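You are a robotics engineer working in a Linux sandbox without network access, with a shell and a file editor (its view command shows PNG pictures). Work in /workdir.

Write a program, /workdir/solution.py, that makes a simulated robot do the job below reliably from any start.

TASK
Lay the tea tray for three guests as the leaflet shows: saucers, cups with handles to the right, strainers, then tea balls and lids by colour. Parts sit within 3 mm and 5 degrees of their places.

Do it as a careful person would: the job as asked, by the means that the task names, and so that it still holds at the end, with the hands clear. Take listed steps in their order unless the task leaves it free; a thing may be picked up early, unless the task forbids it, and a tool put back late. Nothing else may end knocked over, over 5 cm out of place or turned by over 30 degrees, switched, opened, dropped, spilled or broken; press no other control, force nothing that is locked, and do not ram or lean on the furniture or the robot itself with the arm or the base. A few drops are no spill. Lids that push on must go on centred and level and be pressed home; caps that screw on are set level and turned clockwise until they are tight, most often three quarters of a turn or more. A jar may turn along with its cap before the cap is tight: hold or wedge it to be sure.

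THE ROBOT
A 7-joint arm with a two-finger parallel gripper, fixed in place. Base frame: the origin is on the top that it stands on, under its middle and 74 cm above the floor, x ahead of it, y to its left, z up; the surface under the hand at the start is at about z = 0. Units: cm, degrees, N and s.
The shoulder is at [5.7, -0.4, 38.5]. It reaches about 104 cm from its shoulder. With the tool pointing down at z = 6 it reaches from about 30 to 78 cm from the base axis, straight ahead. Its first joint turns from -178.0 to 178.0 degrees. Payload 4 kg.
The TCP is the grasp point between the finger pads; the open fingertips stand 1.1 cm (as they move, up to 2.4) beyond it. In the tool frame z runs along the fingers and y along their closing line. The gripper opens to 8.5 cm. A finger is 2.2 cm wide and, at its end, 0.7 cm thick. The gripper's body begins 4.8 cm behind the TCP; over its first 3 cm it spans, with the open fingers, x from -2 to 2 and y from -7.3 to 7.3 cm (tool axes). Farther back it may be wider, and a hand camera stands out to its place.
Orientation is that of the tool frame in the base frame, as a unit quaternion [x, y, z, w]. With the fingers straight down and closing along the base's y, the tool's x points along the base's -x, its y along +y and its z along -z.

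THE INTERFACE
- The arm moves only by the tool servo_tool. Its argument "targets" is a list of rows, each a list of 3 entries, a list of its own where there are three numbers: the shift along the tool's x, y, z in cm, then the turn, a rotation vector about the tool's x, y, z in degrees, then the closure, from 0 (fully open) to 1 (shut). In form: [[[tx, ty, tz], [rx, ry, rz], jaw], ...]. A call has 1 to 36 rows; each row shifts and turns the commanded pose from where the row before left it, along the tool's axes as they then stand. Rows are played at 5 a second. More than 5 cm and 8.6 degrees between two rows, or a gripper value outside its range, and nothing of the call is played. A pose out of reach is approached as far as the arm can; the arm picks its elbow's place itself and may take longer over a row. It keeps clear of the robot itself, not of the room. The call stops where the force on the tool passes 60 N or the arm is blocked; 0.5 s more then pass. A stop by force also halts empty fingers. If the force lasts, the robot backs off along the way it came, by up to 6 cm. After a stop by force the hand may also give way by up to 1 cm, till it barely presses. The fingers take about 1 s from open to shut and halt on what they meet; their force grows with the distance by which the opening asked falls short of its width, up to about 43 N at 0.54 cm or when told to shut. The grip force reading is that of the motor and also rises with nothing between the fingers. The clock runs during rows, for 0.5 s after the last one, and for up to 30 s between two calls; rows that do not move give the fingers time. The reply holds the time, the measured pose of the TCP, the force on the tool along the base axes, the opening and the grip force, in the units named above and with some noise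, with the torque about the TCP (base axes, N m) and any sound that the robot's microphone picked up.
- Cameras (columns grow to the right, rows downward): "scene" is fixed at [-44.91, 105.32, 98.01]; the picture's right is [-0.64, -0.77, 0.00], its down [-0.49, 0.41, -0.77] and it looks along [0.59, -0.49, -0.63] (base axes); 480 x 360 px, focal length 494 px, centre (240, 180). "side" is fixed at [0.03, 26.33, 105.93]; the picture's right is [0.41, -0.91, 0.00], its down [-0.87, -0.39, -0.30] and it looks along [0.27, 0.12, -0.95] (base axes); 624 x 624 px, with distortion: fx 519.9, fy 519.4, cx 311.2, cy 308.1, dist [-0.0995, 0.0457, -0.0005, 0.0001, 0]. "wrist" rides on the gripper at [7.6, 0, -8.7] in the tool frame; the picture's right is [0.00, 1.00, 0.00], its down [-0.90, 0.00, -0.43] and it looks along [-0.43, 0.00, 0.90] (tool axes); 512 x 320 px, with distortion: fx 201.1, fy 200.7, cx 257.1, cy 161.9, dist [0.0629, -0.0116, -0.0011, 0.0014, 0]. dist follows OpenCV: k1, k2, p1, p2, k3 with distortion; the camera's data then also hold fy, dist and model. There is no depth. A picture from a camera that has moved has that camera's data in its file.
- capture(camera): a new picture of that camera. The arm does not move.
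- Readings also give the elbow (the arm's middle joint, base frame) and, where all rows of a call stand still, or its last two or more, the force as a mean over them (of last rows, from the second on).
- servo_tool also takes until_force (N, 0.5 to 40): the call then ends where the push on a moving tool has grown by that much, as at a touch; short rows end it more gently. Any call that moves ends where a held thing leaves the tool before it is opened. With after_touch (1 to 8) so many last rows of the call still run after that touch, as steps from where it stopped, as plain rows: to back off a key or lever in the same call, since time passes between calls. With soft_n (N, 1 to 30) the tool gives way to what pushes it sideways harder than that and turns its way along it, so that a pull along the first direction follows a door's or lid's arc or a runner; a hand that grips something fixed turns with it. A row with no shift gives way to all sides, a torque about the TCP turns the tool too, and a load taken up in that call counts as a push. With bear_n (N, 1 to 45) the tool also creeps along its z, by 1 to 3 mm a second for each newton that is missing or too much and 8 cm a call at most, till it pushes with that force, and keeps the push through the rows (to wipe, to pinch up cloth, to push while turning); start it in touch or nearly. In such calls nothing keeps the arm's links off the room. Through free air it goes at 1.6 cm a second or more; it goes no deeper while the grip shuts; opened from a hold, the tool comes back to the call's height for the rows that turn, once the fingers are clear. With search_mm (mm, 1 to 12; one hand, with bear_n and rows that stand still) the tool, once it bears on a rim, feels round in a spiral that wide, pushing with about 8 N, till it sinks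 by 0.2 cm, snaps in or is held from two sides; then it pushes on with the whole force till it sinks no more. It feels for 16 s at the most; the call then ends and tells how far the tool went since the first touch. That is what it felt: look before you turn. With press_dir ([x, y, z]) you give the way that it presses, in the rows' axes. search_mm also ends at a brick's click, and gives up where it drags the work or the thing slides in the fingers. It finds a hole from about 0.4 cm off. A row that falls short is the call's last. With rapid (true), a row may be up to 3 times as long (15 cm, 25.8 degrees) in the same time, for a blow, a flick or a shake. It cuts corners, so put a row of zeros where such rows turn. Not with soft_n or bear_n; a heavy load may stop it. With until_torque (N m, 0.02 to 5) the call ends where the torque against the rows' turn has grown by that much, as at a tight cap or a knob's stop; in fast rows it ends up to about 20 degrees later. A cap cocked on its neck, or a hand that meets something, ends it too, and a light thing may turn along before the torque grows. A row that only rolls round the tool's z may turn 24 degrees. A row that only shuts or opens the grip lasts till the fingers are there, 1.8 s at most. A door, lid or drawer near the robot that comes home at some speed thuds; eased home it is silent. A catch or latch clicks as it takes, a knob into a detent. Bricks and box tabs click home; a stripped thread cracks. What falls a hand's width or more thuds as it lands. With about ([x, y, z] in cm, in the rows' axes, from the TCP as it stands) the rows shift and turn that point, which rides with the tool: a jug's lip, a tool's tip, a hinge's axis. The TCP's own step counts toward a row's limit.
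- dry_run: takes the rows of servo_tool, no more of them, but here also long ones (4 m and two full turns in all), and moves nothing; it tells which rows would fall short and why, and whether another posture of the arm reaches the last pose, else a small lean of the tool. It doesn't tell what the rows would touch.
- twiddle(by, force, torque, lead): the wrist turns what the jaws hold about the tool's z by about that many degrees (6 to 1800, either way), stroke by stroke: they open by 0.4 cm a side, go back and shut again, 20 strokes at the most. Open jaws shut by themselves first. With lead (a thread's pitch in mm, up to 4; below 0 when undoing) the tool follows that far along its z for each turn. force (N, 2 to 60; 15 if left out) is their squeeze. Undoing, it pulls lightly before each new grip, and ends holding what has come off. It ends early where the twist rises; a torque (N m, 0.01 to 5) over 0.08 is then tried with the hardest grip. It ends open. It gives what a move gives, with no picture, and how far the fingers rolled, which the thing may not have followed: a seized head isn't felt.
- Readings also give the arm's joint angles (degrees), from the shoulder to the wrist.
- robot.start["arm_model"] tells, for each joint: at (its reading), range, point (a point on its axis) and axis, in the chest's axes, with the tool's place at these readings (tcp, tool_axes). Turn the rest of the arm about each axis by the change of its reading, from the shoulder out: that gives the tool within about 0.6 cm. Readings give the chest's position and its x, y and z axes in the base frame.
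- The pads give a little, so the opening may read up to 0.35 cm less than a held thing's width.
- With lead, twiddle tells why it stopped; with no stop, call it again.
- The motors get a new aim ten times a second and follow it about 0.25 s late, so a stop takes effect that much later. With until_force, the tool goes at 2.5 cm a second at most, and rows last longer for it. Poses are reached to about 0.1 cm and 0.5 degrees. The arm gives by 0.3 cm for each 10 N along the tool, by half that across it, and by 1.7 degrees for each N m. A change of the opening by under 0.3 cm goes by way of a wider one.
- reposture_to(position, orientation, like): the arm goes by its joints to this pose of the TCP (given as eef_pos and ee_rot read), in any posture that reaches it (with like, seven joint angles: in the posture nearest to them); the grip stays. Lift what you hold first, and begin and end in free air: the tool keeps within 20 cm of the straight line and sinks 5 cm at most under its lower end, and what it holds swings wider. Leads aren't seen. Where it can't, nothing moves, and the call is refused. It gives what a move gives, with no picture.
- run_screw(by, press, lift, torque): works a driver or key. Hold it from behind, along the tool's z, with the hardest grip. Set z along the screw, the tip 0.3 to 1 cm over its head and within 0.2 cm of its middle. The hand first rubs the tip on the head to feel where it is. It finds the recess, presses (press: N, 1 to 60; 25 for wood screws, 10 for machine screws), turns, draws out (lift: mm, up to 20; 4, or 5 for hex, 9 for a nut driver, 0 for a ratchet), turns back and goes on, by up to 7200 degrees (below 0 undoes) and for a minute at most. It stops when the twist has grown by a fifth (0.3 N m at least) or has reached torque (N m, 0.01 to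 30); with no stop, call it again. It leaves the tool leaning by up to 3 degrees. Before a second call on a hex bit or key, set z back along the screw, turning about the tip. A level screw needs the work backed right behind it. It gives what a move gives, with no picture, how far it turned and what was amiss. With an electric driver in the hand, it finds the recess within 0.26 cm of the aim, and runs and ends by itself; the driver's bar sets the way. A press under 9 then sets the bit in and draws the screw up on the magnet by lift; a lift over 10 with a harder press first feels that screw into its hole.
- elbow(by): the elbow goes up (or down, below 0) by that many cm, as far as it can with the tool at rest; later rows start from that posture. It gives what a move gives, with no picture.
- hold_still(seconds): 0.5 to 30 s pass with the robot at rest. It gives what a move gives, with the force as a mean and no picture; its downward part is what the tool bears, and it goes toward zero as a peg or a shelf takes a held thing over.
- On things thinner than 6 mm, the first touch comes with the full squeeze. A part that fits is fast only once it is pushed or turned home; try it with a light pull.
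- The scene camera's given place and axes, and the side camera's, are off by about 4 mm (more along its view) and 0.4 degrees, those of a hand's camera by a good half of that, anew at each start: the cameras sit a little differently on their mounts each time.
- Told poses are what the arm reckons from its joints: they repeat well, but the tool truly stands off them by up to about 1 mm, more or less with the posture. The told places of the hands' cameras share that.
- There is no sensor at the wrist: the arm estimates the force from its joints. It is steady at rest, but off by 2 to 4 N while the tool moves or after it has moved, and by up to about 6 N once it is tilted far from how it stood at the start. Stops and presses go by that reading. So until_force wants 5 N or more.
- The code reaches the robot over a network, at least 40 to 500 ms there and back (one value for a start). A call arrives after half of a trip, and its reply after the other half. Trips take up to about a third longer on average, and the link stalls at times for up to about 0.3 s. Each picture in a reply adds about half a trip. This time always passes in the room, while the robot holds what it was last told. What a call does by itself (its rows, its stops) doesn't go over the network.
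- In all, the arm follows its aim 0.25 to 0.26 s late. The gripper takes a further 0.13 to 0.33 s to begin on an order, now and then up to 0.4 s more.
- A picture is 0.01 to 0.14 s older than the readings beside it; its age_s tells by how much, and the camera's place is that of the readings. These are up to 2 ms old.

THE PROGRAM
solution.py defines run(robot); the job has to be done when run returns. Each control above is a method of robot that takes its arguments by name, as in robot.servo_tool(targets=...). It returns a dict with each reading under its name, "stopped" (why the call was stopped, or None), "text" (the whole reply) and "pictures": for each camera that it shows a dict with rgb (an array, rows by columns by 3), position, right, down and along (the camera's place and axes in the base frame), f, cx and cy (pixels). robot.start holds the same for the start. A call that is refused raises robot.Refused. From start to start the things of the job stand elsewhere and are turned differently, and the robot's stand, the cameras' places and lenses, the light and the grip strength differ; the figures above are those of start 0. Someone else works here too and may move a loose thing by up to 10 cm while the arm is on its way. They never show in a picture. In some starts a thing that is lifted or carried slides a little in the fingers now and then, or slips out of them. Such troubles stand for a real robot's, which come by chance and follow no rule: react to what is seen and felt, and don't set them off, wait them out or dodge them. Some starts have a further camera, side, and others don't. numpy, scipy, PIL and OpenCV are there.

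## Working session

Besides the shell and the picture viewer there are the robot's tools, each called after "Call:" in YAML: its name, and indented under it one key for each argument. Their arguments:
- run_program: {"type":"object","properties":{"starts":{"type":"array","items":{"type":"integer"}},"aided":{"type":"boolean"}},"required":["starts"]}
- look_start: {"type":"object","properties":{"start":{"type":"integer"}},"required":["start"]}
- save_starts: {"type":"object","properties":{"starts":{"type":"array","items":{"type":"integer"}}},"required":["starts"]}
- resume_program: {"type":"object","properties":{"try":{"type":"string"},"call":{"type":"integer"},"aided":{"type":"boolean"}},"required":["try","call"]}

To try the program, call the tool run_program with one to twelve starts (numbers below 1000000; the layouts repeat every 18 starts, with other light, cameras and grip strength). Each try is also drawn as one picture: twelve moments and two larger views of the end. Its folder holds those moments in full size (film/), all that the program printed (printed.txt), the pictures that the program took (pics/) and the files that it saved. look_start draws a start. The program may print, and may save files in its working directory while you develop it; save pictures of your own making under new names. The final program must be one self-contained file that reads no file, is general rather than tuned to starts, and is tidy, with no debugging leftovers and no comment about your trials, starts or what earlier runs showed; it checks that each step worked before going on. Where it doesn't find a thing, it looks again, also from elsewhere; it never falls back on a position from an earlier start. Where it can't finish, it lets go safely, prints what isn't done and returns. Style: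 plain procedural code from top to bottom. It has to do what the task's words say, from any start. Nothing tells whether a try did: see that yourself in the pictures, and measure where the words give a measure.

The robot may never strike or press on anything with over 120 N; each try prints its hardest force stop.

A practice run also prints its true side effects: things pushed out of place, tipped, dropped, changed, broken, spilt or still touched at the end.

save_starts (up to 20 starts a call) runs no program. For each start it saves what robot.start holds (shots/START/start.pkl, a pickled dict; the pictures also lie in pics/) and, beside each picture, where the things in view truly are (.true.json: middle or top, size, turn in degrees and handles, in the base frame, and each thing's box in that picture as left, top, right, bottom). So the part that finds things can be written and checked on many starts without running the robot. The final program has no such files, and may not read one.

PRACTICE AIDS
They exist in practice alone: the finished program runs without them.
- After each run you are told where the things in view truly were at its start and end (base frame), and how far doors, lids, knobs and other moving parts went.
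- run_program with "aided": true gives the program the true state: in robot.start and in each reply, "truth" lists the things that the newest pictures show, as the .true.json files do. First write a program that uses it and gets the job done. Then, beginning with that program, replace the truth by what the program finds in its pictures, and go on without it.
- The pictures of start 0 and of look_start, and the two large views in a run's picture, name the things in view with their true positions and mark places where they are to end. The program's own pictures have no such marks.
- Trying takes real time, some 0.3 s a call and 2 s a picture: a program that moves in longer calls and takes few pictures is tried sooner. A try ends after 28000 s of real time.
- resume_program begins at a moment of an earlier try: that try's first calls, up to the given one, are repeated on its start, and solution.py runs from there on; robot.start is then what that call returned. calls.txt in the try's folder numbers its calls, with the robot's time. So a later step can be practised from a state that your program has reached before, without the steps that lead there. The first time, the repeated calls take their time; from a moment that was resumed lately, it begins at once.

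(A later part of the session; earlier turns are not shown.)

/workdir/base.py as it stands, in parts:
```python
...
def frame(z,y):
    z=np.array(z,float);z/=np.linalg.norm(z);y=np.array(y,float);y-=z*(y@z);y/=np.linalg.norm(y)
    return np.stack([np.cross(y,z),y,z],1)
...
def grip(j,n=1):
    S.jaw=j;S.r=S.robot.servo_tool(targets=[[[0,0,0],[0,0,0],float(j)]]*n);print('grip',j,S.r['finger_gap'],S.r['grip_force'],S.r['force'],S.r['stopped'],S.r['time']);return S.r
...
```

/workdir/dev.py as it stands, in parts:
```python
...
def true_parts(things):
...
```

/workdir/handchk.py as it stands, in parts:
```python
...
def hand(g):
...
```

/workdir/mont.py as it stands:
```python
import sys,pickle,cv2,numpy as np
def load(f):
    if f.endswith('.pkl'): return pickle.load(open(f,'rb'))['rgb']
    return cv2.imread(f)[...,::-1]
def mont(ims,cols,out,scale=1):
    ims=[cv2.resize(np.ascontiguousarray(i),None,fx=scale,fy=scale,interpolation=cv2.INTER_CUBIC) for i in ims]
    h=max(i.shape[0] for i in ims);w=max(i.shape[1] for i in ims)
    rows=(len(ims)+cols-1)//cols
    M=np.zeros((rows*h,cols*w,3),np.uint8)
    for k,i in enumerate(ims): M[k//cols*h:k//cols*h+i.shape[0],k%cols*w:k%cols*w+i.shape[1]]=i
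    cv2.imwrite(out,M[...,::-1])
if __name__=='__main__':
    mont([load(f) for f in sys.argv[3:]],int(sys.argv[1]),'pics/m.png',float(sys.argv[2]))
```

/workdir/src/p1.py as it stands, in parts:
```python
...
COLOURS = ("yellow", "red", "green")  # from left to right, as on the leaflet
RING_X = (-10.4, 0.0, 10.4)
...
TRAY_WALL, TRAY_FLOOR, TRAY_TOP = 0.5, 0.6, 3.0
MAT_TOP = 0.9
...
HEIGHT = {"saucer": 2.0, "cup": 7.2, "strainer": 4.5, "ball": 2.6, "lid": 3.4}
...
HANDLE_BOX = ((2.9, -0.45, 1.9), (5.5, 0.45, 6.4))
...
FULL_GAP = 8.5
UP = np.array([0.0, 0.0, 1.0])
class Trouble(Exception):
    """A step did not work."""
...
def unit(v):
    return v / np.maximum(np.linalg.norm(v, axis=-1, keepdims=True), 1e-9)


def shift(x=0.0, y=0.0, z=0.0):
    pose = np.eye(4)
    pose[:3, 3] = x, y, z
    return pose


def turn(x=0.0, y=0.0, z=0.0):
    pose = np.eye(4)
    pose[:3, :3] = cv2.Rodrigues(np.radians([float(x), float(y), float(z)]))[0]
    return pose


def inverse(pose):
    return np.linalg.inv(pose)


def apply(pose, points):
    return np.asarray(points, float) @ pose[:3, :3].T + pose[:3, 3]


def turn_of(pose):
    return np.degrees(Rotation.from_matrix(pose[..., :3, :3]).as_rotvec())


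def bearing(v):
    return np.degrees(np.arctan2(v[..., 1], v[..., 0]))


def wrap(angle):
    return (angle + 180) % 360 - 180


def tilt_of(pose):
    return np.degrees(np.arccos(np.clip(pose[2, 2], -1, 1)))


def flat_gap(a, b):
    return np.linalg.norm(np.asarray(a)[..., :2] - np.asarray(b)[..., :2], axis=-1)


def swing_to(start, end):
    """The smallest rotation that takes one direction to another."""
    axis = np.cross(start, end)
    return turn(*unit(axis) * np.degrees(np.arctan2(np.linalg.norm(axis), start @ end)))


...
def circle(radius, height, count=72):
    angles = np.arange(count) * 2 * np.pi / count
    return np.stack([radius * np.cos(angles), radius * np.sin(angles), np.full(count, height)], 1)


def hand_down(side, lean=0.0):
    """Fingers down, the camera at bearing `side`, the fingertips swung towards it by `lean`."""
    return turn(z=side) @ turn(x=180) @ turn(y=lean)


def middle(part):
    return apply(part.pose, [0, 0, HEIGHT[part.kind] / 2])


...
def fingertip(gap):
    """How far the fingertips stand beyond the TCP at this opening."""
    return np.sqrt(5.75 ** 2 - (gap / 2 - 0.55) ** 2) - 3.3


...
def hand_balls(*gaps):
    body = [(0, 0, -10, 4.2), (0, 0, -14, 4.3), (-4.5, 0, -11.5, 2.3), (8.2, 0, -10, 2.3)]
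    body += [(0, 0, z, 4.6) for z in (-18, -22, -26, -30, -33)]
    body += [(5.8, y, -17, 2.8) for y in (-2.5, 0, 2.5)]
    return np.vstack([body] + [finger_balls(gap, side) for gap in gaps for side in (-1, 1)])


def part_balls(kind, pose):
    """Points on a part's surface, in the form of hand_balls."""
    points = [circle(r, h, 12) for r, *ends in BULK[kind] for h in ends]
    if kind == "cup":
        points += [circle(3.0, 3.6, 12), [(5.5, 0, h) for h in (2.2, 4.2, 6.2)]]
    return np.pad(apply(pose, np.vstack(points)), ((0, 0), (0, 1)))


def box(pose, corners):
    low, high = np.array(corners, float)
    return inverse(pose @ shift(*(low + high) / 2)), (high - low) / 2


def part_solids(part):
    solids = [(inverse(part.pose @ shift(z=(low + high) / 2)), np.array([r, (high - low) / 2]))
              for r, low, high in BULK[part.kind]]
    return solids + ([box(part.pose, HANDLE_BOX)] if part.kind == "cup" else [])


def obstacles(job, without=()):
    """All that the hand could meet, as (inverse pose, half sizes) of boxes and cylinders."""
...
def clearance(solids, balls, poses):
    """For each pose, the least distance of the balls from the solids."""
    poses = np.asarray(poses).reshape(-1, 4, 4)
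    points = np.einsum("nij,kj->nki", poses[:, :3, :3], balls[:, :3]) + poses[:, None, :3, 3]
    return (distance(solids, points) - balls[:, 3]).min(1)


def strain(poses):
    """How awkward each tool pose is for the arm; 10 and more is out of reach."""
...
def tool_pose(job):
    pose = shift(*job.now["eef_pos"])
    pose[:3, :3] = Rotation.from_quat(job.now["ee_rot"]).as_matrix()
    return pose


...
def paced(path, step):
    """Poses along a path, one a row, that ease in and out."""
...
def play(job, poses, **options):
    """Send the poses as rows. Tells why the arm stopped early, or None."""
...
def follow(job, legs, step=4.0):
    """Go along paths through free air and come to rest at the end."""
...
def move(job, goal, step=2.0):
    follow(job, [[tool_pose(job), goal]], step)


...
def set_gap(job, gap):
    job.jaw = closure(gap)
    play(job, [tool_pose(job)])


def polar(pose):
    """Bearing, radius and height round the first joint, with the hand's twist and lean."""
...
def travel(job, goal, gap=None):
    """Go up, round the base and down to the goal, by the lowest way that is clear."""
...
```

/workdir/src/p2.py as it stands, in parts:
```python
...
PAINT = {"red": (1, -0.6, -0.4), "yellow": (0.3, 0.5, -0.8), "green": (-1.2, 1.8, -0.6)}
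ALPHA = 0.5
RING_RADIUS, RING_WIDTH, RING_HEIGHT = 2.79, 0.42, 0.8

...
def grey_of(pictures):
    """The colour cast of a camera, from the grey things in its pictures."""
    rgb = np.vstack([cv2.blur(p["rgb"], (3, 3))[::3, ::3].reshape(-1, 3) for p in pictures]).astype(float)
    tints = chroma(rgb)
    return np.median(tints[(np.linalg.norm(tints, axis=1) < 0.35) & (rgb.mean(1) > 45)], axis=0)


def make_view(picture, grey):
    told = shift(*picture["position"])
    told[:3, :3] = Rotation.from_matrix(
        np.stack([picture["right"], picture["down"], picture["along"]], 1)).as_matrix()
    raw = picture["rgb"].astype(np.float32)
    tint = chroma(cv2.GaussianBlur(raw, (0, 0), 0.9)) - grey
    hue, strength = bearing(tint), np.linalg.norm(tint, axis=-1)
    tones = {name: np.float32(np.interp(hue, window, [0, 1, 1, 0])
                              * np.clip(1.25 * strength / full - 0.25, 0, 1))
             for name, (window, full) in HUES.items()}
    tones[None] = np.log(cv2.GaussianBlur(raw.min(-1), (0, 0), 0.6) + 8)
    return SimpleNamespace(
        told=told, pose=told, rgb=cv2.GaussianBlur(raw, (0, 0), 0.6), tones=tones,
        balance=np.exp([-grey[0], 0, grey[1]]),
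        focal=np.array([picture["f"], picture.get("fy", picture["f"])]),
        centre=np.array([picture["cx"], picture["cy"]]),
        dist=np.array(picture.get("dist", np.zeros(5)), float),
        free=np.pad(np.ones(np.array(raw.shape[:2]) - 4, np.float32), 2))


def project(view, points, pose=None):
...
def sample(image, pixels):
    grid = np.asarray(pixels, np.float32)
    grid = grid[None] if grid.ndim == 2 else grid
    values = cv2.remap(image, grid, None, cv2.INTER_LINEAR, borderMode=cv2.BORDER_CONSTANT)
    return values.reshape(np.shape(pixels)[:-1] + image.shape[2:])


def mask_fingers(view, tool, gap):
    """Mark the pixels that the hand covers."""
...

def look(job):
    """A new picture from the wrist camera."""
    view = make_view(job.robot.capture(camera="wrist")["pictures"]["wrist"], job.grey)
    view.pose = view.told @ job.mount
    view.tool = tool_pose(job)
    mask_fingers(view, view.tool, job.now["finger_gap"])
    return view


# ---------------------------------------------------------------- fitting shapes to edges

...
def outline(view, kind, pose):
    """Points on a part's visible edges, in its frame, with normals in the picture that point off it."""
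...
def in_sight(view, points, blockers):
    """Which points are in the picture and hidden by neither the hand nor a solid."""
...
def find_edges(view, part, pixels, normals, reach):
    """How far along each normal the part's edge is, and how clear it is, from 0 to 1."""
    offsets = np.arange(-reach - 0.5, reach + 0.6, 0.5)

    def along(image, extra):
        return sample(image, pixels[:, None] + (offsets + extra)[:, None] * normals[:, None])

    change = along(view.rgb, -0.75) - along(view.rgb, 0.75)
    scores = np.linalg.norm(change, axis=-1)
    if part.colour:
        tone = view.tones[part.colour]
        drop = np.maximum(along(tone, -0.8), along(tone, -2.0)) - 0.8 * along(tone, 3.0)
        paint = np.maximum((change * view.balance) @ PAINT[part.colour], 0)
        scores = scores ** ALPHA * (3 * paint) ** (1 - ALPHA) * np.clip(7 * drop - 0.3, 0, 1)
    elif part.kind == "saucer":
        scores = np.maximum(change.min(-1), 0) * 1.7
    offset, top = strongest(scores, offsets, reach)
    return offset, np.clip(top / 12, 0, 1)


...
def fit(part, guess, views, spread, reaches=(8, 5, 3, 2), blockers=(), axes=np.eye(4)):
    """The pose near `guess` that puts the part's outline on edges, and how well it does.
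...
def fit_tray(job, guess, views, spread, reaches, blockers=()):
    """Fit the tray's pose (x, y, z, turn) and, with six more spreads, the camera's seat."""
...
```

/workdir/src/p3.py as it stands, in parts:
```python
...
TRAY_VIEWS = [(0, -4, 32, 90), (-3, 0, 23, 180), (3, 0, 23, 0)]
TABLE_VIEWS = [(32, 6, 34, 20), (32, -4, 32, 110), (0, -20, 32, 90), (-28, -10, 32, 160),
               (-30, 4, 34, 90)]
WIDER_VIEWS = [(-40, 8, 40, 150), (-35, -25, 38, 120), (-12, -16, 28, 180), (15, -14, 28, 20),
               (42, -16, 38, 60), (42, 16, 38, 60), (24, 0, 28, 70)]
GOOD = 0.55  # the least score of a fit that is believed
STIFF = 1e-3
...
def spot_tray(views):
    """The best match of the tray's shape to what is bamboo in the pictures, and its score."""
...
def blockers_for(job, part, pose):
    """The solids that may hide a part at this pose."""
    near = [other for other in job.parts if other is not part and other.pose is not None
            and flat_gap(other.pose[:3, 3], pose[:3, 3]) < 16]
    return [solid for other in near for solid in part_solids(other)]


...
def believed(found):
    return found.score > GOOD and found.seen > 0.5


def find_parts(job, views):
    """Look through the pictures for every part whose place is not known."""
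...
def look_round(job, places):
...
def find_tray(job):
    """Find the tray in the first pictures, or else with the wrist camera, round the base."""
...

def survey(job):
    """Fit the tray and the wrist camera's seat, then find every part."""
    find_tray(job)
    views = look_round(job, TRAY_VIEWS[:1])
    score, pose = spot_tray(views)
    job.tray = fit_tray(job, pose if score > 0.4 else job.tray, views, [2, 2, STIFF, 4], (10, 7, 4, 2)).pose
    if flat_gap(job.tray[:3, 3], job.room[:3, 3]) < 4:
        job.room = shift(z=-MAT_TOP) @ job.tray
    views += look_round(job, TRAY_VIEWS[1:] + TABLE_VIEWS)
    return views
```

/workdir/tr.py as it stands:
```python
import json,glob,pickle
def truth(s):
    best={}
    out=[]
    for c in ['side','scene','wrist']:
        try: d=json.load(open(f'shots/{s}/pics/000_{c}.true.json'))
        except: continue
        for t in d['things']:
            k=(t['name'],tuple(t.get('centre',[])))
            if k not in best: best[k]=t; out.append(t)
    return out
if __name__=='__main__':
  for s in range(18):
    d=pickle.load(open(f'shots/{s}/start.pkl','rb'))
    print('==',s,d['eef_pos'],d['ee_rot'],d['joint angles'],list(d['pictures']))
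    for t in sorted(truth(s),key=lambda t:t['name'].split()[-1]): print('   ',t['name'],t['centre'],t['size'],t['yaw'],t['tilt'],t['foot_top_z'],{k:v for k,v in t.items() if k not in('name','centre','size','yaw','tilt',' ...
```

```bash
cd /workdir; python3 - <<'E'
s=open('src/p2.py').read()
s=s.replace('ALPHA = 0.5\n','').replace('scores ** ALPHA * (3 * paint) ** (1 - ALPHA) * np.clip','scores ** 0.6 * (3 * paint) ** 0.4 * np.clip')
s=s.replace('2.79, 0.42, 0.8','2.79, 0.42, 0.7')
open('src/p2.py','w').write(s)
s=open('src/p3.py').read()
s=s[:s.index('def survey(job)')]+'''def survey(job):
    """Fit the tray and the wrist camera's seat, then find every part."""
    find_tray(job)
    views = look_round(job, TRAY_VIEWS[:1])
    score, pose = spot_tray(views)
    job.tray = fit_tray(job, pose if score > 0.4 else job.tray, views, [2, 2, STIFF, 4], (10, 7, 4, 2)).pose
    if flat_gap(job.tray[:3, 3], job.room[:3, 3]) < 4:
        job.room = shift(z=-MAT_TOP) @ job.tray
    views += look_round(job, TRAY_VIEWS[1:] + TABLE_VIEWS)
    job.grey = grey_of([view.picture for view in views])
    found = fit_tray(job, job.tray, views, [2, 2, STIFF, 3] + [0.3] * 3 + [0.4] * 3, (6, 4, 3, 2, 2))
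    if found.score < 0.6:
        raise Trouble("the tray's rings do not show clearly")
    job.tray, job.mount = found.pose, found.mount
    views = [wrist_view(job, view.picture, view.tool, FULL_GAP) for view in views]
    find_parts(job, views)
    search(job, views, WIDER_VIEWS)


def search(job, views, places):
    """Look from one place after another until every part is found."""
    for place in places:
        if all(part.pose is not None for part in job.parts):
            return
        views = views + look_round(job, [place])
        find_parts(job, views)
'''
open('src/p3.py','w').write(s)
s=open('src/p2.py').read()
a=s.index('def look(job)');b=s.index('# ---------------------------------------------------------------- fitting shapes')
s=s[:a]+'''def wrist_view(job, picture, tool, gap):
    view = make_view(picture, job.grey)
    view.pose, view.tool = view.told @ job.mount, tool
    mask_fingers(view, tool, gap)
    return view


def look(job):
    picture = job.robot.capture(camera="wrist")["pictures"]["wrist"]
    return wrist_view(job, picture, tool_pose(job), job.now["finger_gap"])


'''+s[b:]
s=s.replace('told=told, pose=told,','picture=picture, told=told, pose=told,')
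open('src/p2.py','w').write(s)
E
cat > src/p4.py <<'E'


# ---------------------------------------------------------------- choosing grips

# The opening on the way in, the width that is held, and the height of the fingertips on the part.
OPENING = {"saucer": FULL_GAP, "cup": 7.8, "strainer": 7.2, "ball": 4.2, "lid": 3.4}
WIDTH = {"saucer": 8.35, "cup": 6.0, "strainer": 5.8, "ball": 2.6, "lid": 1.54}
TIPS = {"saucer": 1.15, "cup": 4.3, "strainer": 3.75, "ball": 0.85, "lid": 2.0}
LEANS = {"saucer": (0, 10, 20, 30), "cup": (-24, -12, 0, 12, 24), "strainer": (-24, -12, 0, 12, 24),
         "ball": (-24, -12, 0, 12, 24), "lid": (-24, -12, 0, 12, 24)}
SAUCER_CHORD = 1.35  # a saucer is wider than the hand opens, so it is held this far off its middle
SAUCER_RUN = 1.0  # the fingers come down this much farther out and then slide in
SIDES = np.arange(0, 360, 6)
# Each part rests on the one named, with its foot this far above that one's, and sinks in so deep.
RESTS = {"saucer": ("tray", TRAY_FLOOR, 0.45), "cup": ("saucer", 0.8, 1.2),
         "strainer": ("cup", 3.8, 3.4), "ball": ("strainer", 0.3, 4.2), "lid": ("strainer", 3.85, 0.65)}


def grasp(kind, side, lean):
    """The tool's pose in a part's frame."""
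    x, edge = (-SAUCER_CHORD, -1.1) if kind == "saucer" else (0, 0)
    bite = 1.5 if kind == "cup" else 0.5
    return (turn(z=side) @ shift(x, 0, TIPS[kind] + bite) @ hand_down(0, lean)
            @ shift(edge, 0, bite - fingertip(WIDTH[kind])))


def way_out(kind, tools, axis, height):
    """Tool poses, from the grasp on, that take the open fingers off a part."""
    back = -unit(np.cross(tools[..., :3, 1], -axis)) * (SAUCER_RUN if kind == "saucer" else 0)
    ways = np.array([tools] * 4)
    for way, share in zip(ways[1:], (0, 0.3, 1)):
        way[..., :3, 3] += back + share * height * axis
    return ways


def effort(job, part, pose, grasps):
    """How hard it is to hold a part at this pose by each grasp; 10 and more cannot be done."""
    solids = obstacles(job, [part]) + ([box(pose, HANDLE_BOX)] if part.kind == "cup" else [])
    ways = way_out(part.kind, pose @ grasps, pose[:3, 2] if tilt_of(pose) < 45 else UP, 6)
    cost = np.max([strain(way) for way in ways], axis=0)
    fine = cost < 10
    balls = hand_balls(WIDTH[part.kind], OPENING[part.kind])
    room = np.min([clearance(solids, balls, way[fine]) for way in ways[[0, 1, 2, 3]]], axis=0)
    cost[fine] += 1.5 * np.maximum(1.2 - room, 0) ** 2 + 0.05 * np.maximum(3 - room, 0) + 10 * (room < -0.1)
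    return cost


def choose_grasp(job, part, goal):
    """The best grasp that serves both where the part is and at its goal, and its cost."""
    leans = LEANS[part.kind]
    grasps = np.array([grasp(part.kind, side, lean) for lean in leans for side in SIDES])
    here, there = (effort(job, part, pose, grasps).reshape(len(leans), -1) for pose in (part.pose, goal))
    if part.kind == "cup":
        there += 0.5 * (np.abs(wrap(SIDES)) > 90)  # the camera does not see the handle
    else:
        there = there.min(1, keepdims=True)
    cost = here + there + np.abs(leans)[:, None] / 40
    return grasps[cost.argmin()], cost.min()


# ---------------------------------------------------------------- taking and setting down

def rise(job):
    """Go straight up until the hand and what it holds are well clear."""
    balls = hand_balls(job.now["finger_gap"])
    if job.held:
        balls = np.vstack([balls, part_balls(job.held.kind, job.grip)])
    poses = np.array([shift(z=height) @ tool_pose(job) for height in range(14)])
    room = np.minimum(clearance(obstacles(job), balls, poses), 2.2) - np.arange(14) / 100
    if room.argmax():
        move(job, poses[room.argmax()], 1.2)


def check_hold(job):
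    if abs(job.now["finger_gap"] - WIDTH[job.held.kind] + 0.1) > 0.6:
        raise Trouble(f"the {job.held.kind} is not in the fingers")


def refit(job, part, view):
    """Fit a part that has not been touched since it was last seen."""
    twist = 5 if part.kind == "cup" else STIFF
    tilt = 3 if tilt_of(part.pose) > 1 and part.kind != "ball" else STIFF
    lift = 0.05 if tilt == STIFF else 0.15
    axes = swing_to(UP, part.pose[:3, 2])
    return fit(part, part.pose, [view], [0.7, 0.7, lift, tilt, tilt, twist], (10, 6, 3, 2),
               blockers_for(job, part, part.pose), axes)


def take(job, part, hold):
    """Go over a part, look at it once more, grip it and lift it."""
    kind, axis = part.kind, part.pose[:3, 2] if tilt_of(part.pose) < 45 else UP
    travel(job, way_out(kind, part.pose @ hold, axis, 6)[-1], OPENING[kind])
    found = refit(job, part, look(job))
    if not believed(found):
        part.pose = None
        raise Trouble(f"the {kind} is not where it was")
    part.pose = found.pose
    way = way_out(kind, part.pose @ hold, axis, 6)[::-1]
    if play(job, paced([tool_pose(job), *way[:3]], 0.5) + paced(way[2:], 0.2) + [way[3]], until_force=8):
        raise Trouble(f"the fingers met something on the way to the {kind}")
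    set_gap(job, 0)
    job.held, job.grip = part, inverse(tool_pose(job)) @ part.pose
    job.grip[1, 3] -= apply(job.grip, [0, 0, TIPS[kind] + 0.5])[1]
    check_hold(job)
    rise(job)
    check_hold(job)


def see_held(job, view):
    """Measure how the part lies in the fingers."""
    part, tool = job.held, view.tool
    twist = 3 if part.kind == "cup" else STIFF
    tilt = STIFF if part.kind == "ball" else 2
    axes = swing_to(tool[:3, 2], -(tool @ job.grip)[:3, 2]) @ tool
    found = fit(part, tool @ job.grip, [view], [0.5, 0.2, 0.4, tilt / 2, tilt, twist], (12, 7, 4, 2, 2), (), axes)
    if found.score < 0.4:
        raise Trouble(f"the {part.kind} does not show in the fingers")
    job.grip = inverse(tool) @ found.pose
    part.pose = found.pose
    return found


def goal_of(job, kind, place):
    """Where a part belongs, going by what it is to rest on."""
    below, height, _ = RESTS[kind]
    foot = apply(job.tray, [RING_X[place], 0, 0]) if below == "tray" else job.laid[below, place].pose[:3, 3]
    return shift(*foot + height * UP) @ turn(z=bearing(job.tray[:3, 0]))


def see_support(job, kind, place, view):
    """Measure what the part in the hand is to rest on."""
    below = RESTS[kind][0]
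    if below == "tray":
        blockers = [solid for part in job.parts if part.kind == "saucer" and part.pose is not None
                    for solid in part_solids(part)]
        found = fit_tray(job, job.tray, [view], [0.5, 0.5, STIFF, 0.3], (8, 5, 3, 2), blockers)
    else:
        found = refit(job, job.laid[below, place], view)
    if found.score < GOOD or found.seen < 0.3:
        raise Trouble(f"the {below} is not where it was")
    if below == "tray":
        job.tray = found.pose
    else:
        job.laid[below, place].pose = found.pose
    return found


def tool_for(job, goal, side=None):
    """The tool pose that puts the held part at the goal; a round part is turned to suit the hand."""
    part = job.held
    if part.kind == "cup":
        return goal @ inverse(job.grip)
    hold = inverse(job.grip)
    hold = turn(z=-bearing(hold[:3, 0])) @ hold
    if side is None:
        holds = np.array([turn(z=side) @ hold for side in SIDES])
        side = SIDES[effort(job, part, goal, holds).argmin()] + bearing(goal[:3, 0])
    return shift(*goal[:3, 3]) @ turn(z=side) @ hold


def let_go(job):
    """Open the fingers and draw them off the part."""
    part, tool = job.held, tool_pose(job)
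    part.pose, job.held = tool @ job.grip, None
    set_gap(job, OPENING[part.kind])
    way = way_out(part.kind, tool, UP, 6)
    follow(job, [way[:3]], 0.5)
    move(job, way[3])


def lay(job, place):
    """Carry the held part to its place, seat it and let go."""
    part = job.held
    kind, depth = part.kind, RESTS[part.kind][2]
    over = shift(z=depth + 0.4)
    tool = tool_for(job, over @ goal_of(job, kind, place) if kind == "ball" else goal_of(job, kind, place))
    if kind == "ball":
        tool = inverse(over) @ tool
    side = bearing(tool[:3, 0])
    back = -unit(tool[:3, 0] * [1, 1, 0]) * (7 if kind == "saucer" else 4.5)
    balls = np.vstack([hand_balls(WIDTH[kind]), part_balls(kind, job.grip)])
    spots = np.array([shift(*back + height * UP) @ over @ tool for height in range(2, 14)])
    room = np.minimum(clearance(obstacles(job), balls, spots), 2.2) - np.arange(12) / 100
    travel(job, spots[room.argmax()])
    check_hold(job)
    view = look(job)
    see_held(job, view)
    see_support(job, kind, place, view)
    above = over @ tool_for(job, goal_of(job, kind, place), side)
    follow(job, [[tool_pose(job), shift(z=tool_pose(job)[2, 3] - above[2, 3]) @ above, shift(z=1) @ above]], 2)
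    check_hold(job)
    see_held(job, look(job))
    seat = tool_for(job, goal_of(job, kind, place), side)
    if kind == "ball":
        lowest = apply(seat, hand_balls(WIDTH[kind])[:, :3])[:, 2].min()
        move(job, shift(z=job.laid["strainer", place].pose[2, 3] + HEIGHT["strainer"] + 0.25 - lowest) @ seat, 0.4)
    else:
        move(job, over @ seat, 0.4)
        stopped = play(job, paced([tool_pose(job), shift(z=0.5) @ seat], 0.25)
                       + paced([shift(z=0.5) @ seat, shift(z=-0.9) @ seat], 0.1), until_force=6)
        job.touch = stopped, tool_pose(job)[2, 3] - seat[2, 3]
    let_go(job)
    part.pose = goal_of(job, kind, place)
    job.laid[kind, place] = part
    view = look(job)
    if kind != "ball":
        found = refit(job, part, view)
        if believed(found):
            part.pose = found.pose


def run(robot):
    parts = [SimpleNamespace(kind=kind, colour=None if kind in ("saucer", "strainer") else colour, pose=None)
             for kind in BANDS for colour in COLOURS]
    job = SimpleNamespace(robot=robot, now=robot.start, jaw=0.0, held=None, grip=None, parts=parts, laid={},
                          mount=np.eye(4), grey=grey_of([robot.start["pictures"]["wrist"]]))
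    survey(job)
    for kind in RESTS:
        for place, colour in enumerate(COLOURS):
            free = [part for part in parts if part.kind == kind and part.colour in (None, colour)
                    and part.pose is not None and all(part is not p for p in job.laid.values())]
            goal = goal_of(job, kind, place)
            if kind == "ball":
                goal = shift(z=4.2) @ goal
            plans = [choose_grasp(job, part, goal) for part in free]
            best = int(np.argmin([cost for _, cost in plans]))
            take(job, free[best], plans[best][0])
            lay(job, place)
E
cat > src/devlog.py <<'E'


# ---------------------------------------------------------------- development log
import pickle, time, traceback
np.set_printoptions(precision=2, suppress=True, linewidth=170)
LOG, OUT, STATE = [], open('log.txt', 'w'), {}
def say(*a):
    print(*a, file=OUT); OUT.flush()
def name(p): return f"{p.colour or ''} {p.kind}"
def err(part, pose, things=None):
    things = STATE.get('truth') if things is None else things
    if not things or pose is None: return ''
    c = apply(pose, [1.25 * (part.kind == 'cup'), 0, HEIGHT[part.kind] / 2])
    ts = [t for t in things if t['name'].split()[-1] == part.kind and (not part.colour or t['name'].startswith(part.colour))]
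    if not ts: return 'no truth'
    t = min(ts, key=lambda t: np.linalg.norm(c - t['centre']))
    s = f"err {c - t['centre']} tilt {tilt_of(pose):.1f}/{t['tilt']}"
    return s + (f" yaw {wrap(bearing(pose[:3, 0]) - t['yaw']):.1f}" if part.kind == 'cup' else '')
def look(job):
    reply = job.robot.capture(camera="wrist"); p = dict(reply["pictures"]["wrist"])
    STATE['truth'] = reply.get('truth'); STATE['job'] = job
    p.update(tool=tool_pose(job), truth=reply.get('truth'), gap=job.now["finger_gap"], mount=job.mount, grey=job.grey,
             tray=getattr(job, 'tray', None), room=getattr(job, 'room', None), grip=job.grip, held=job.held and job.parts.index(job.held) if False else None,
             parts=[(q.kind, q.colour, q.pose, q is job.held) for q in job.parts])
    pickle.dump(p, open(f'v{len(LOG):03d}.pkl', 'wb')); LOG.append(0)
    return wrist_view(job, p, tool_pose(job), job.now["finger_gap"])
def hook(fn, after=None, before=None):
    if fn not in globals(): return
    old = globals()[fn]
    def new(*a, **k):
        if before: before(*a, **k)
        try: r = old(*a, **k)
        except Trouble as e:
            if not getattr(e, 'said', 0): say(f'!! {fn}: {e}'); e.said = 1
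            raise
        if after: after(r, *a, **k)
        return r
    globals()[fn] = new
def fs(r): return f"v{len(LOG) - 1} score {r.score:.2f} seen {r.seen:.2f}"
hook('refit', lambda r, job, part, *a, **k: say('   refit', name(part), fs(r), 'moved', r.pose[:3, 3] - part.pose[:3, 3], err(part, r.pose)))
hook('see_held', lambda r, job, *a, **k: say('   held', fs(r), 'dgrip', job.grip[:3, 3] - STATE['g'][:3, 3], turn_of(job.grip @ inverse(STATE['g'])), err(job.held, job.held.pose), 'gap', job.now['finger_gap']),
     lambda job, *a, **k: STATE.update(g=job.grip))
hook('see_support', lambda r, job, kind, *a: kind == 'saucer' and say('   tray', fs(r), job.tray[:3, 3], round(bearing(job.tray[:3, 0]), 2)))
hook('choose_grasp', lambda r, job, part, *a, **k: say(' plan', name(part), part.pose[:3, 3], 'cost %.2f' % r[1], 'polar', polar(part.pose @ r[0]).round()))
hook('take', lambda r, job, part, *a: say('   took, gap', job.now['finger_gap'], 'force', job.now['grip_force'], 't', job.now['time']), lambda job, part, *a: say('TAKE', name(part)))
hook('let_go', None, lambda job, *a: say('   release', getattr(job, 'touch', None), job.now['force'], polar(tool_pose(job)).round()))
hook('survey', lambda r, job: say('survey', job.mount[:3, 3], turn_of(job.mount), job.tray[:3, 3], [name(p) for p in job.parts if p.pose is None]))
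hook('travel'); hook('lay')
_run = run
def run(robot):
    t0 = time.process_time()
    try: _run(robot)
    except Exception: say(traceback.format_exc()); print(traceback.format_exc()[-600:])
    say('cpu', time.process_time() - t0)
E
cat > build.sh <<'E'
cd /workdir; cat src/p1.py src/p2.py src/p3.py src/p4.py $( [ -f src/p5.py ] && echo src/p5.py ) $( [ "$1" != final ] && echo src/devlog.py ) $2 > solution.py; python3 -m py_compile solution.py
E
sh build.sh; python3 - <<'E'
exec(open('/workdir/dev.py').read())
for s in range(18):
    t=[t for t in truth(s) if 'tray' in t['name']][0]
    room=shift(*t['centre'][:2])@turn(z=t['yaw'])
    job=SimpleNamespace(held=None,parts=[p for p in true_parts(truth(s))],room=room,tray=room@shift(z=0.9),laid={})
    out=[];t0=time.time()
    for kind in RESTS:
        for place,colour in enumerate(COLOURS):
            free=[p for p in job.parts if p.kind==kind and p.colour in(None,colour) and all(p is not q for q in job.laid.values())]
            goal=goal_of(job,kind,place)
            if not free: out.append('--');job.laid[kind,place]=SimpleNamespace(pose=goal);continue
            plans=[choose_grasp(job,p,shift(z=4.2*(kind=='ball'))@goal) for p in free]
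            b=int(np.argmin([c for _,c in plans]));g=plans[b][0]
            out.append('%.1f/%d'%(plans[b][1],round(np.degrees(np.arcsin(g[2,0])))))
            free[b].pose=goal;job.laid[kind,place]=free[b]
    print(s,' '.join(out),round(time.time()-t0))
E
```

```text
0 1.6/0 1.6/10 4.2/20 0.7/0 0.5/0 0.8/0 1.3/0 2.1/-12 2.9/-24 0.6/0 0.6/0 0.8/0 0.2/0 0.1/0 0.1/0 3
1 1.6/0 1.6/10 4.2/20 0.8/-12 0.5/0 0.3/0 1.2/0 2.1/-12 2.9/-24 0.6/0 0.6/0 0.6/0 0.2/0 0.2/0 0.1/0 2
2 1.5/0 1.5/10 4.1/20 0.7/0 0.6/0 0.3/0 1.3/0 2.1/-12 2.9/-24 0.7/0 0.6/0 0.4/0 0.1/0 0.1/0 0.1/0 2
3 1.6/0 1.7/10 4.2/20 0.8/-12 0.5/0 0.6/0 1.2/0 2.1/-12 2.9/-24 0.6/0 0.6/0 0.6/0 0.1/0 0.1/0 0.1/0 2
4 1.7/0 1.8/10 4.3/20 0.9/-12 0.5/0 0.3/0 1.2/0 1.4/0 2.9/-24 0.6/0 0.6/0 1.5/12 0.1/0 0.1/0 0.1/0 2
5 1.6/0 1.6/10 4.2/20 0.6/0 0.5/0 0.3/0 1.2/0 1.2/0 2.3/-12 0.6/0 0.6/0 0.6/0 0.1/0 0.2/0 0.1/0 3
6 1.5/0 0.7/0 1.7/0 0.4/0 0.3/0 0.3/0 1.3/0 2.9/-24 2.9/-24 0.6/0 0.6/0 0.4/0 0.2/0 0.1/0 0.1/0 3
7 1.6/0 1.6/10 4.2/20 0.7/0 0.5/0 1.1/0 1.2/0 2.1/-12 2.2/-12 0.6/0 0.6/0 0.4/0 0.1/0 0.1/0 0.1/0 3
8 1.5/0 1.5/10 4.1/20 0.5/0 0.5/0 0.2/0 1.2/0 1.4/0 2.1/-12 0.7/0 0.6/0 0.6/0 0.1/0 0.2/0 0.1/0 3
9 1.6/0 1.6/10 13.1/0 0.6/0 0.5/0 0.6/0 1.2/0 1.2/0 2.9/-24 0.4/0 0.6/0 0.6/0 0.1/0 0.1/0 0.1/0 2
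10 1.5/0 0.9/0 2.6/10 0.8/-12 0.4/0 0.4/0 1.2/0 2.1/-12 2.9/-24 0.6/0 0.6/0 0.6/0 0.2/0 0.1/0 0.1/0 2
11 1.6/0 1.6/10 4.2/20 0.7/0 0.5/0 0.3/0 1.2/0 1.3/0 2.9/-24 0.6/0 0.6/0 0.8/0 0.1/0 0.1/0 0.1/0 2
12 1.5/0 0.9/0 2.6/10 0.7/0 0.4/0 0.3/0 1.2/0 2.1/-12 2.2/-12 0.4/0 0.6/0 0.6/0 0.1/0 0.1/0 0.1/0 2
13 1.6/0 1.6/10 4.2/20 0.7/0 0.6/0 0.3/0 1.3/0 2.1/-12 2.9/-24 0.6/0 0.6/0 0.6/0 0.1/0 0.1/0 0.1/0 2
14 1.5/0 0.7/0 1.7/0 0.8/0 0.3/0 0.3/0 1.3/0 2.9/-24 2.9/-24 0.6/0 0.6/0 0.6/0 0.1/0 0.5/-12 0.1/0 3
15 1.5/0 0.7/0 1.7/0 0.9/-12 0.3/0 0.3/0 1.2/0 2.9/-24 2.9/-24 0.4/0 0.7/0 0.6/0 0.1/0 0.3/0 0.1/0 3
16 1.5/0 0.7/0 1.7/0 0.6/0 0.3/0 0.6/0 1.3/0 2.9/-24 2.9/-24 0.7/0 0.6/0 0.6/0 0.1/0 0.5/-12 0.1/0 3
17 1.6/0 1.6/10 4.2/20 0.7/0 0.5/0 0.4/0 1.2/0 1.3/0 2.9/-24 0.6/0 0.4/0 0.9/0 0.2/0 0.1/0 0.1/0 2
```

Call:
run_program:
  starts: [0]
  aided: true

```text
start 0: the program ran to its end; ended at 65 s after 23 calls; force stops 0; side effects: guest saucer2 is still touched; picture: runs/009_start0/film.png
truly, at the start (base frame, cm): bamboo tea tray middle [37.8, 40.0, 2.4], turned -90.0 degrees; saucer middle [41.8, 75.0, 1.9], turned -90.0 degrees; yellow tea cup middle [31.2, 2.2, 4.5], turned -109.0 degrees; tea strainer middle [29.7, 17.8, 3.2], turned -173.0 degrees; yellow tea ball middle [17.1, 61.4, 2.2], turned -47.0 degrees; yellow cup lid middle [13.5, 39.0, 1.8], turned -24.0 degrees; saucer middle [29.3, 75.0, 1.9], turned -90.0 degrees; red tea cup middle [42.3, 16.2, 4.5], turned -90.0 degrees; tea strainer middle [22.3, 19.0, 3.2], turned -90.0 degrees; red tea ball middle [22.4, 63.3, 2.2], turned 118.0 degrees; red cup lid middle [26.3, 27.2, 2.6], turned -88.0 degrees; saucer middle [40.3, 63.5, 1.9], turned -90.0 degrees; green tea cup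 middle [55.8, 11.8, 3.6], turned 30.0 degrees; tea strainer middle [21.3, 9.5, 3.2], turned -90.0 degrees; green tea ball middle [29.5, 67.6, 2.2], turned -74.0 degrees; green cup lid middle [22.8, 50.0, 2.6], turned -90.0 degrees
truly, at the end (base frame, cm): bamboo tea tray middle [37.8, 40.0, 2.4], turned -90.0 degrees; saucer middle [41.8, 75.0, 1.9], turned -90.0 degrees; yellow tea cup middle [31.2, 2.2, 4.5], turned -109.0 degrees; tea strainer middle [29.7, 17.8, 3.2], turned -173.0 degrees; yellow tea ball middle [17.1, 61.4, 2.2], turned -47.0 degrees; yellow cup lid middle [13.5, 39.0, 1.8], turned -24.0 degrees; saucer middle [29.3, 75.0, 1.9], turned -90.0 degrees; red tea cup middle [42.3, 16.2, 4.5], turned -90.0 degrees; tea strainer middle [22.3, 19.0, 3.2], turned -90.0 degrees; red tea ball middle [22.4, 63.3, 2.2], turned 118.0 degrees; red cup lid middle [26.3, 27.2, 2.6], turned -88.0 degrees; saucer middle [30.6, 50.4, 7.2], turned -162.0 degrees; green tea cup middle [55.8, 11.8, 3.6], turned 30.0 degrees; tea strainer middle [21.3, 9.5, 3.2], turned -90.0 degrees; green tea ball middle [29.5, 67.6, 2.2], turned -74.0 degrees; green cup lid middle [22.8, 50.0, 2.6], turned -90.0 degrees
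.py", line 1136, in run
    try: _run(robot)
         ~~~~^^^^^^^
  File "solution.py", line 1084, in run
    lay(job, place)
    ~~~^^^^^^^^^^^^
  File "solution.py", line 1116, in new
    try: r = old(*a, **k)
             ~~~^^^^^^^^^
  File "solution.py", line 1044, in lay
    see_support(job, kind, place, view)
    ~~~~~~~~~~~^^^^^^^^^^^^^^^^^^^^^^^^
  File "solution.py", line 1116, in new
    try: r = old(*a, **k)
             ~~~^^^^^^^^^
  File "solution.py", line 996, in see_support
    raise Trouble(f"the {below} is not where it was")
<run_path>.Trouble: the tray is not where it was
```

```bash
cd /workdir; cat $(ls -d runs/* | tail -1)/log.txt
```

```text
survey [-0.08  0.14  0.08] [ 0.02 -0.18 -0.17] [37.72 40.09  0.9 ] []
 plan  saucer [29.43 75.05  0.9 ] cost 2.63 polar [ 73.  76.   3.  -1.  -0. -10.]
 plan  saucer [40.45 63.57  0.9 ] cost 1.60 polar [61. 70.  3. 11.  0. -0.]
 plan  saucer [41.9  74.99  0.9 ] cost 4.18 polar [ 64.  81.   3.   2.   1. -20.]
TAKE  saucer
   refit  saucer v8 score 0.99 seen 1.00 moved [-0.01 -0.04  0.1 ] err [0.14 0.03 0.1 ] tilt 0.0/0
   took, gap 8.32 force 42.0 t 59.9
   held v9 score 0.98 seen 0.86 dgrip [0.   0.01 0.05] [-0.04 -0.39 -0.  ] err [ 0.07 -0.04  0.08] tilt 0.6/0 gap 8.32
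!! see_support: the tray is not where it was
Traceback (most recent call last):
  File "solution.py", line 1136, in run
    try: _run(robot)
         ~~~~^^^^^^^
  File "solution.py", line 1084, in run
    lay(job, place)
    ~~~^^^^^^^^^^^^
  File "solution.py", line 1116, in new
    try: r = old(*a, **k)
             ~~~^^^^^^^^^
  File "solution.py", line 1044, in lay
    see_support(job, kind, place, view)
    ~~~~~~~~~~~^^^^^^^^^^^^^^^^^^^^^^^^
  File "solution.py", line 1116, in new
    try: r = old(*a, **k)
             ~~~^^^^^^^^^
  File "solution.py", line 996, in see_support
    raise Trouble(f"the {below} is not where it was")
<run_path>.Trouble: the tray is not where it was

cpu 7.740028264999999
```

```bash
cd /workdir; cat >> dev.py <<'E'
def rec(d,n):
    p=pickle.load(open(f'{d}/v{n:03d}.pkl','rb'))
    job=SimpleNamespace(mount=p['mount'],grey=p['grey'],tray=p['tray'],room=p['room'],grip=p['grip'],held=None,laid={},now={'finger_gap':p['gap']})
    job.parts=[SimpleNamespace(kind=k,colour=c,pose=q) for k,c,q,h in p['parts']]
    for x,(k,c,q,h) in zip(job.parts,p['parts']):
        if h: job.held=x;x.pose=p['tool']@job.grip
    return job,wrist_view(job,p,p['tool'],p['gap'])
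def overlay(job,v,k=2,gain=1.3):
    im=cv2.resize(np.clip(v.picture['rgb']*gain,0,255).astype(np.uint8),None,fx=k,fy=k,interpolation=cv2.INTER_CUBIC)
    def dots(w,col,bl=()):
        ok=in_sight(v,w,bl)
        for q in project(v,w)[ok]: cv2.circle(im,tuple(((q+.5)*k-.5).round().astype(int).tolist()),0 if k<2 else 1,col,-1)
    for p in job.parts:
        if p.pose is not None and apply(inverse(v.pose),middle(p))[2]>3: dots(apply(p.pose,outline(v,p.kind,p.pose)[0]),(0,255,255),blockers_for(job,p,p.pose))
    if job.tray is not None:
        for x in RING_X: dots(apply(job.tray,circle(RING_RADIUS,RING_HEIGHT,30)+[x,0,0]),(255,0,255))
    return im
E
cat > ov.py <<'E'
exec(open('dev.py').read())
d=glob.glob('runs/'+sys.argv[1]+'*')[0];cols=int(sys.argv[2]);k=float(sys.argv[3])
mont([overlay(*rec(d,int(n)),k) for n in sys.argv[4:]],cols,'pics/m.png')
E
python3 ov.py 009 2 1.5 8 9
```

```text
Traceback (most recent call last):
  File "/workdir/ov.py", line 3, in <module>
    mont([overlay(*rec(d,int(n)),k) for n in sys.argv[4:]],cols,'pics/m.png')
          ~~~~~~~^^^^^^^^^^^^^^^^^^
  File "<string>", line 59, in overlay
  File "<string>", line 56, in dots
  File "<string>", line 515, in in_sight
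  File "<string>", line 437, in sample
cv2.error: OpenCV(4.12.0) /io/opencv/modules/imgproc/src/imgwarp.cpp:1703: error: (-215:Assertion failed) !_map1.empty() in function 'remap'
```

View /workdir/pics/m.png

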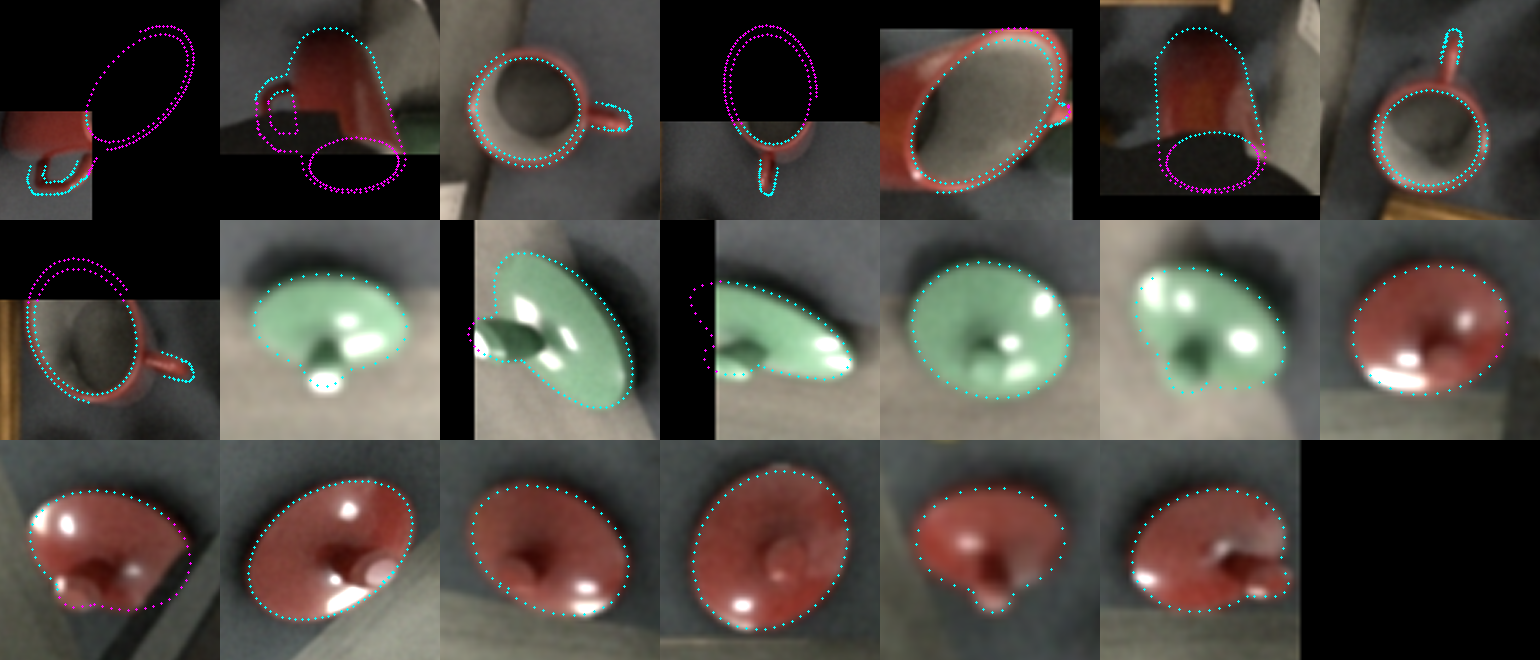

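```bash
cd /workdir; python3 - <<'E'
s=open('src/p2.py').read()
s=s.replace('''    grid = np.asarray(pixels, np.float32)
    grid = grid[None] if grid.ndim == 2 else grid
    values = cv2.remap(image, grid, None, cv2.INTER_LINEAR, borderMode=cv2.BORDER_CONSTANT)
''','''    grid = np.asarray(pixels, np.float32)
    grid = grid[None] if grid.ndim == 2 else grid
    values = cv2.remap(image, grid, None, cv2.INTER_LINEAR) if grid.size else np.zeros(0)
''')
open('src/p2.py','w').write(s)
E
python3 ov.py 009 2 1.5 8 9
```

```text
(no output)
```

View /workdir/pics/m.png

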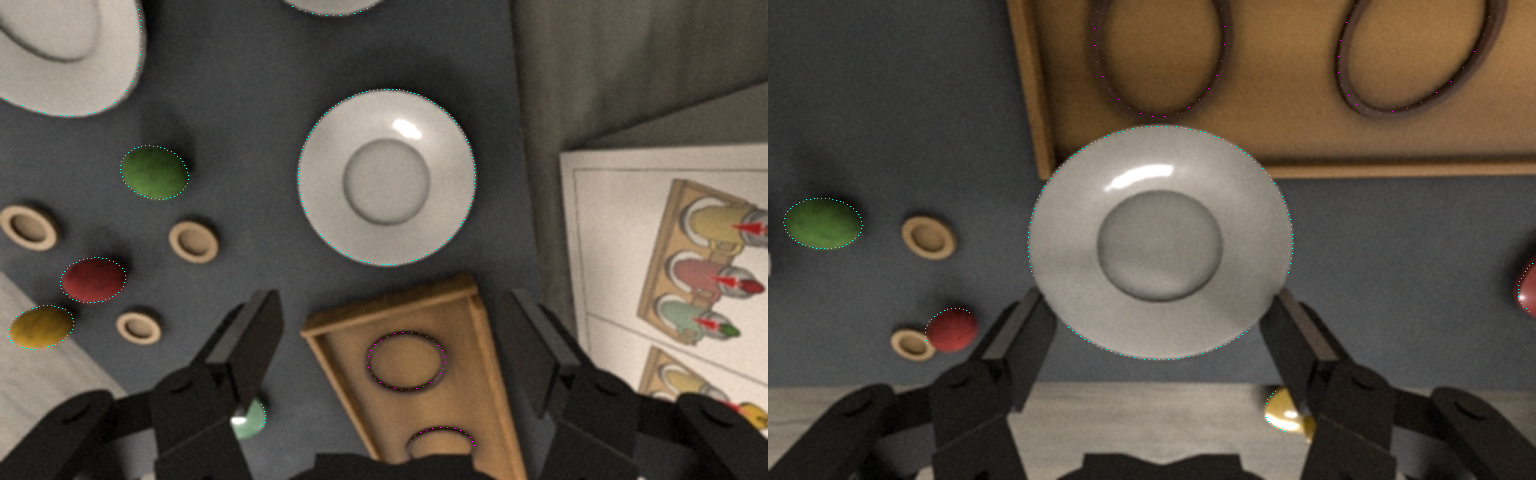

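```bash
cd /workdir; cat > t10.py <<'E'
exec(open('dev.py').read())
job,v=rec('runs/009_start0',9)
k=5;x0,y0,x1,y1=190,0,512,130
im=cv2.resize(np.clip(v.picture['rgb'][y0:y1,x0:x1]*2.2,0,255).astype(np.uint8),None,fx=k,fy=k,interpolation=cv2.INTER_CUBIC)
im2=im.copy()
for (r,h),c in {(2.6,.6):(255,0,0),(2.6,1.0):(0,255,0),(3.0,1.0):(0,255,255),(3.0,.6):(255,255,0)}.items():
  for x in RING_X:
    for q in project(v,apply(job.tray,circle(r,h,50)+[x,0,0])): cv2.circle(im2,tuple(((q-[x0,y0]+.5)*k-.5).round().astype(int).tolist()),1,c,-1)
mont([im,im2],1,'pics/m.png')
E
python3 t10.py
```

```text
(no output)
```

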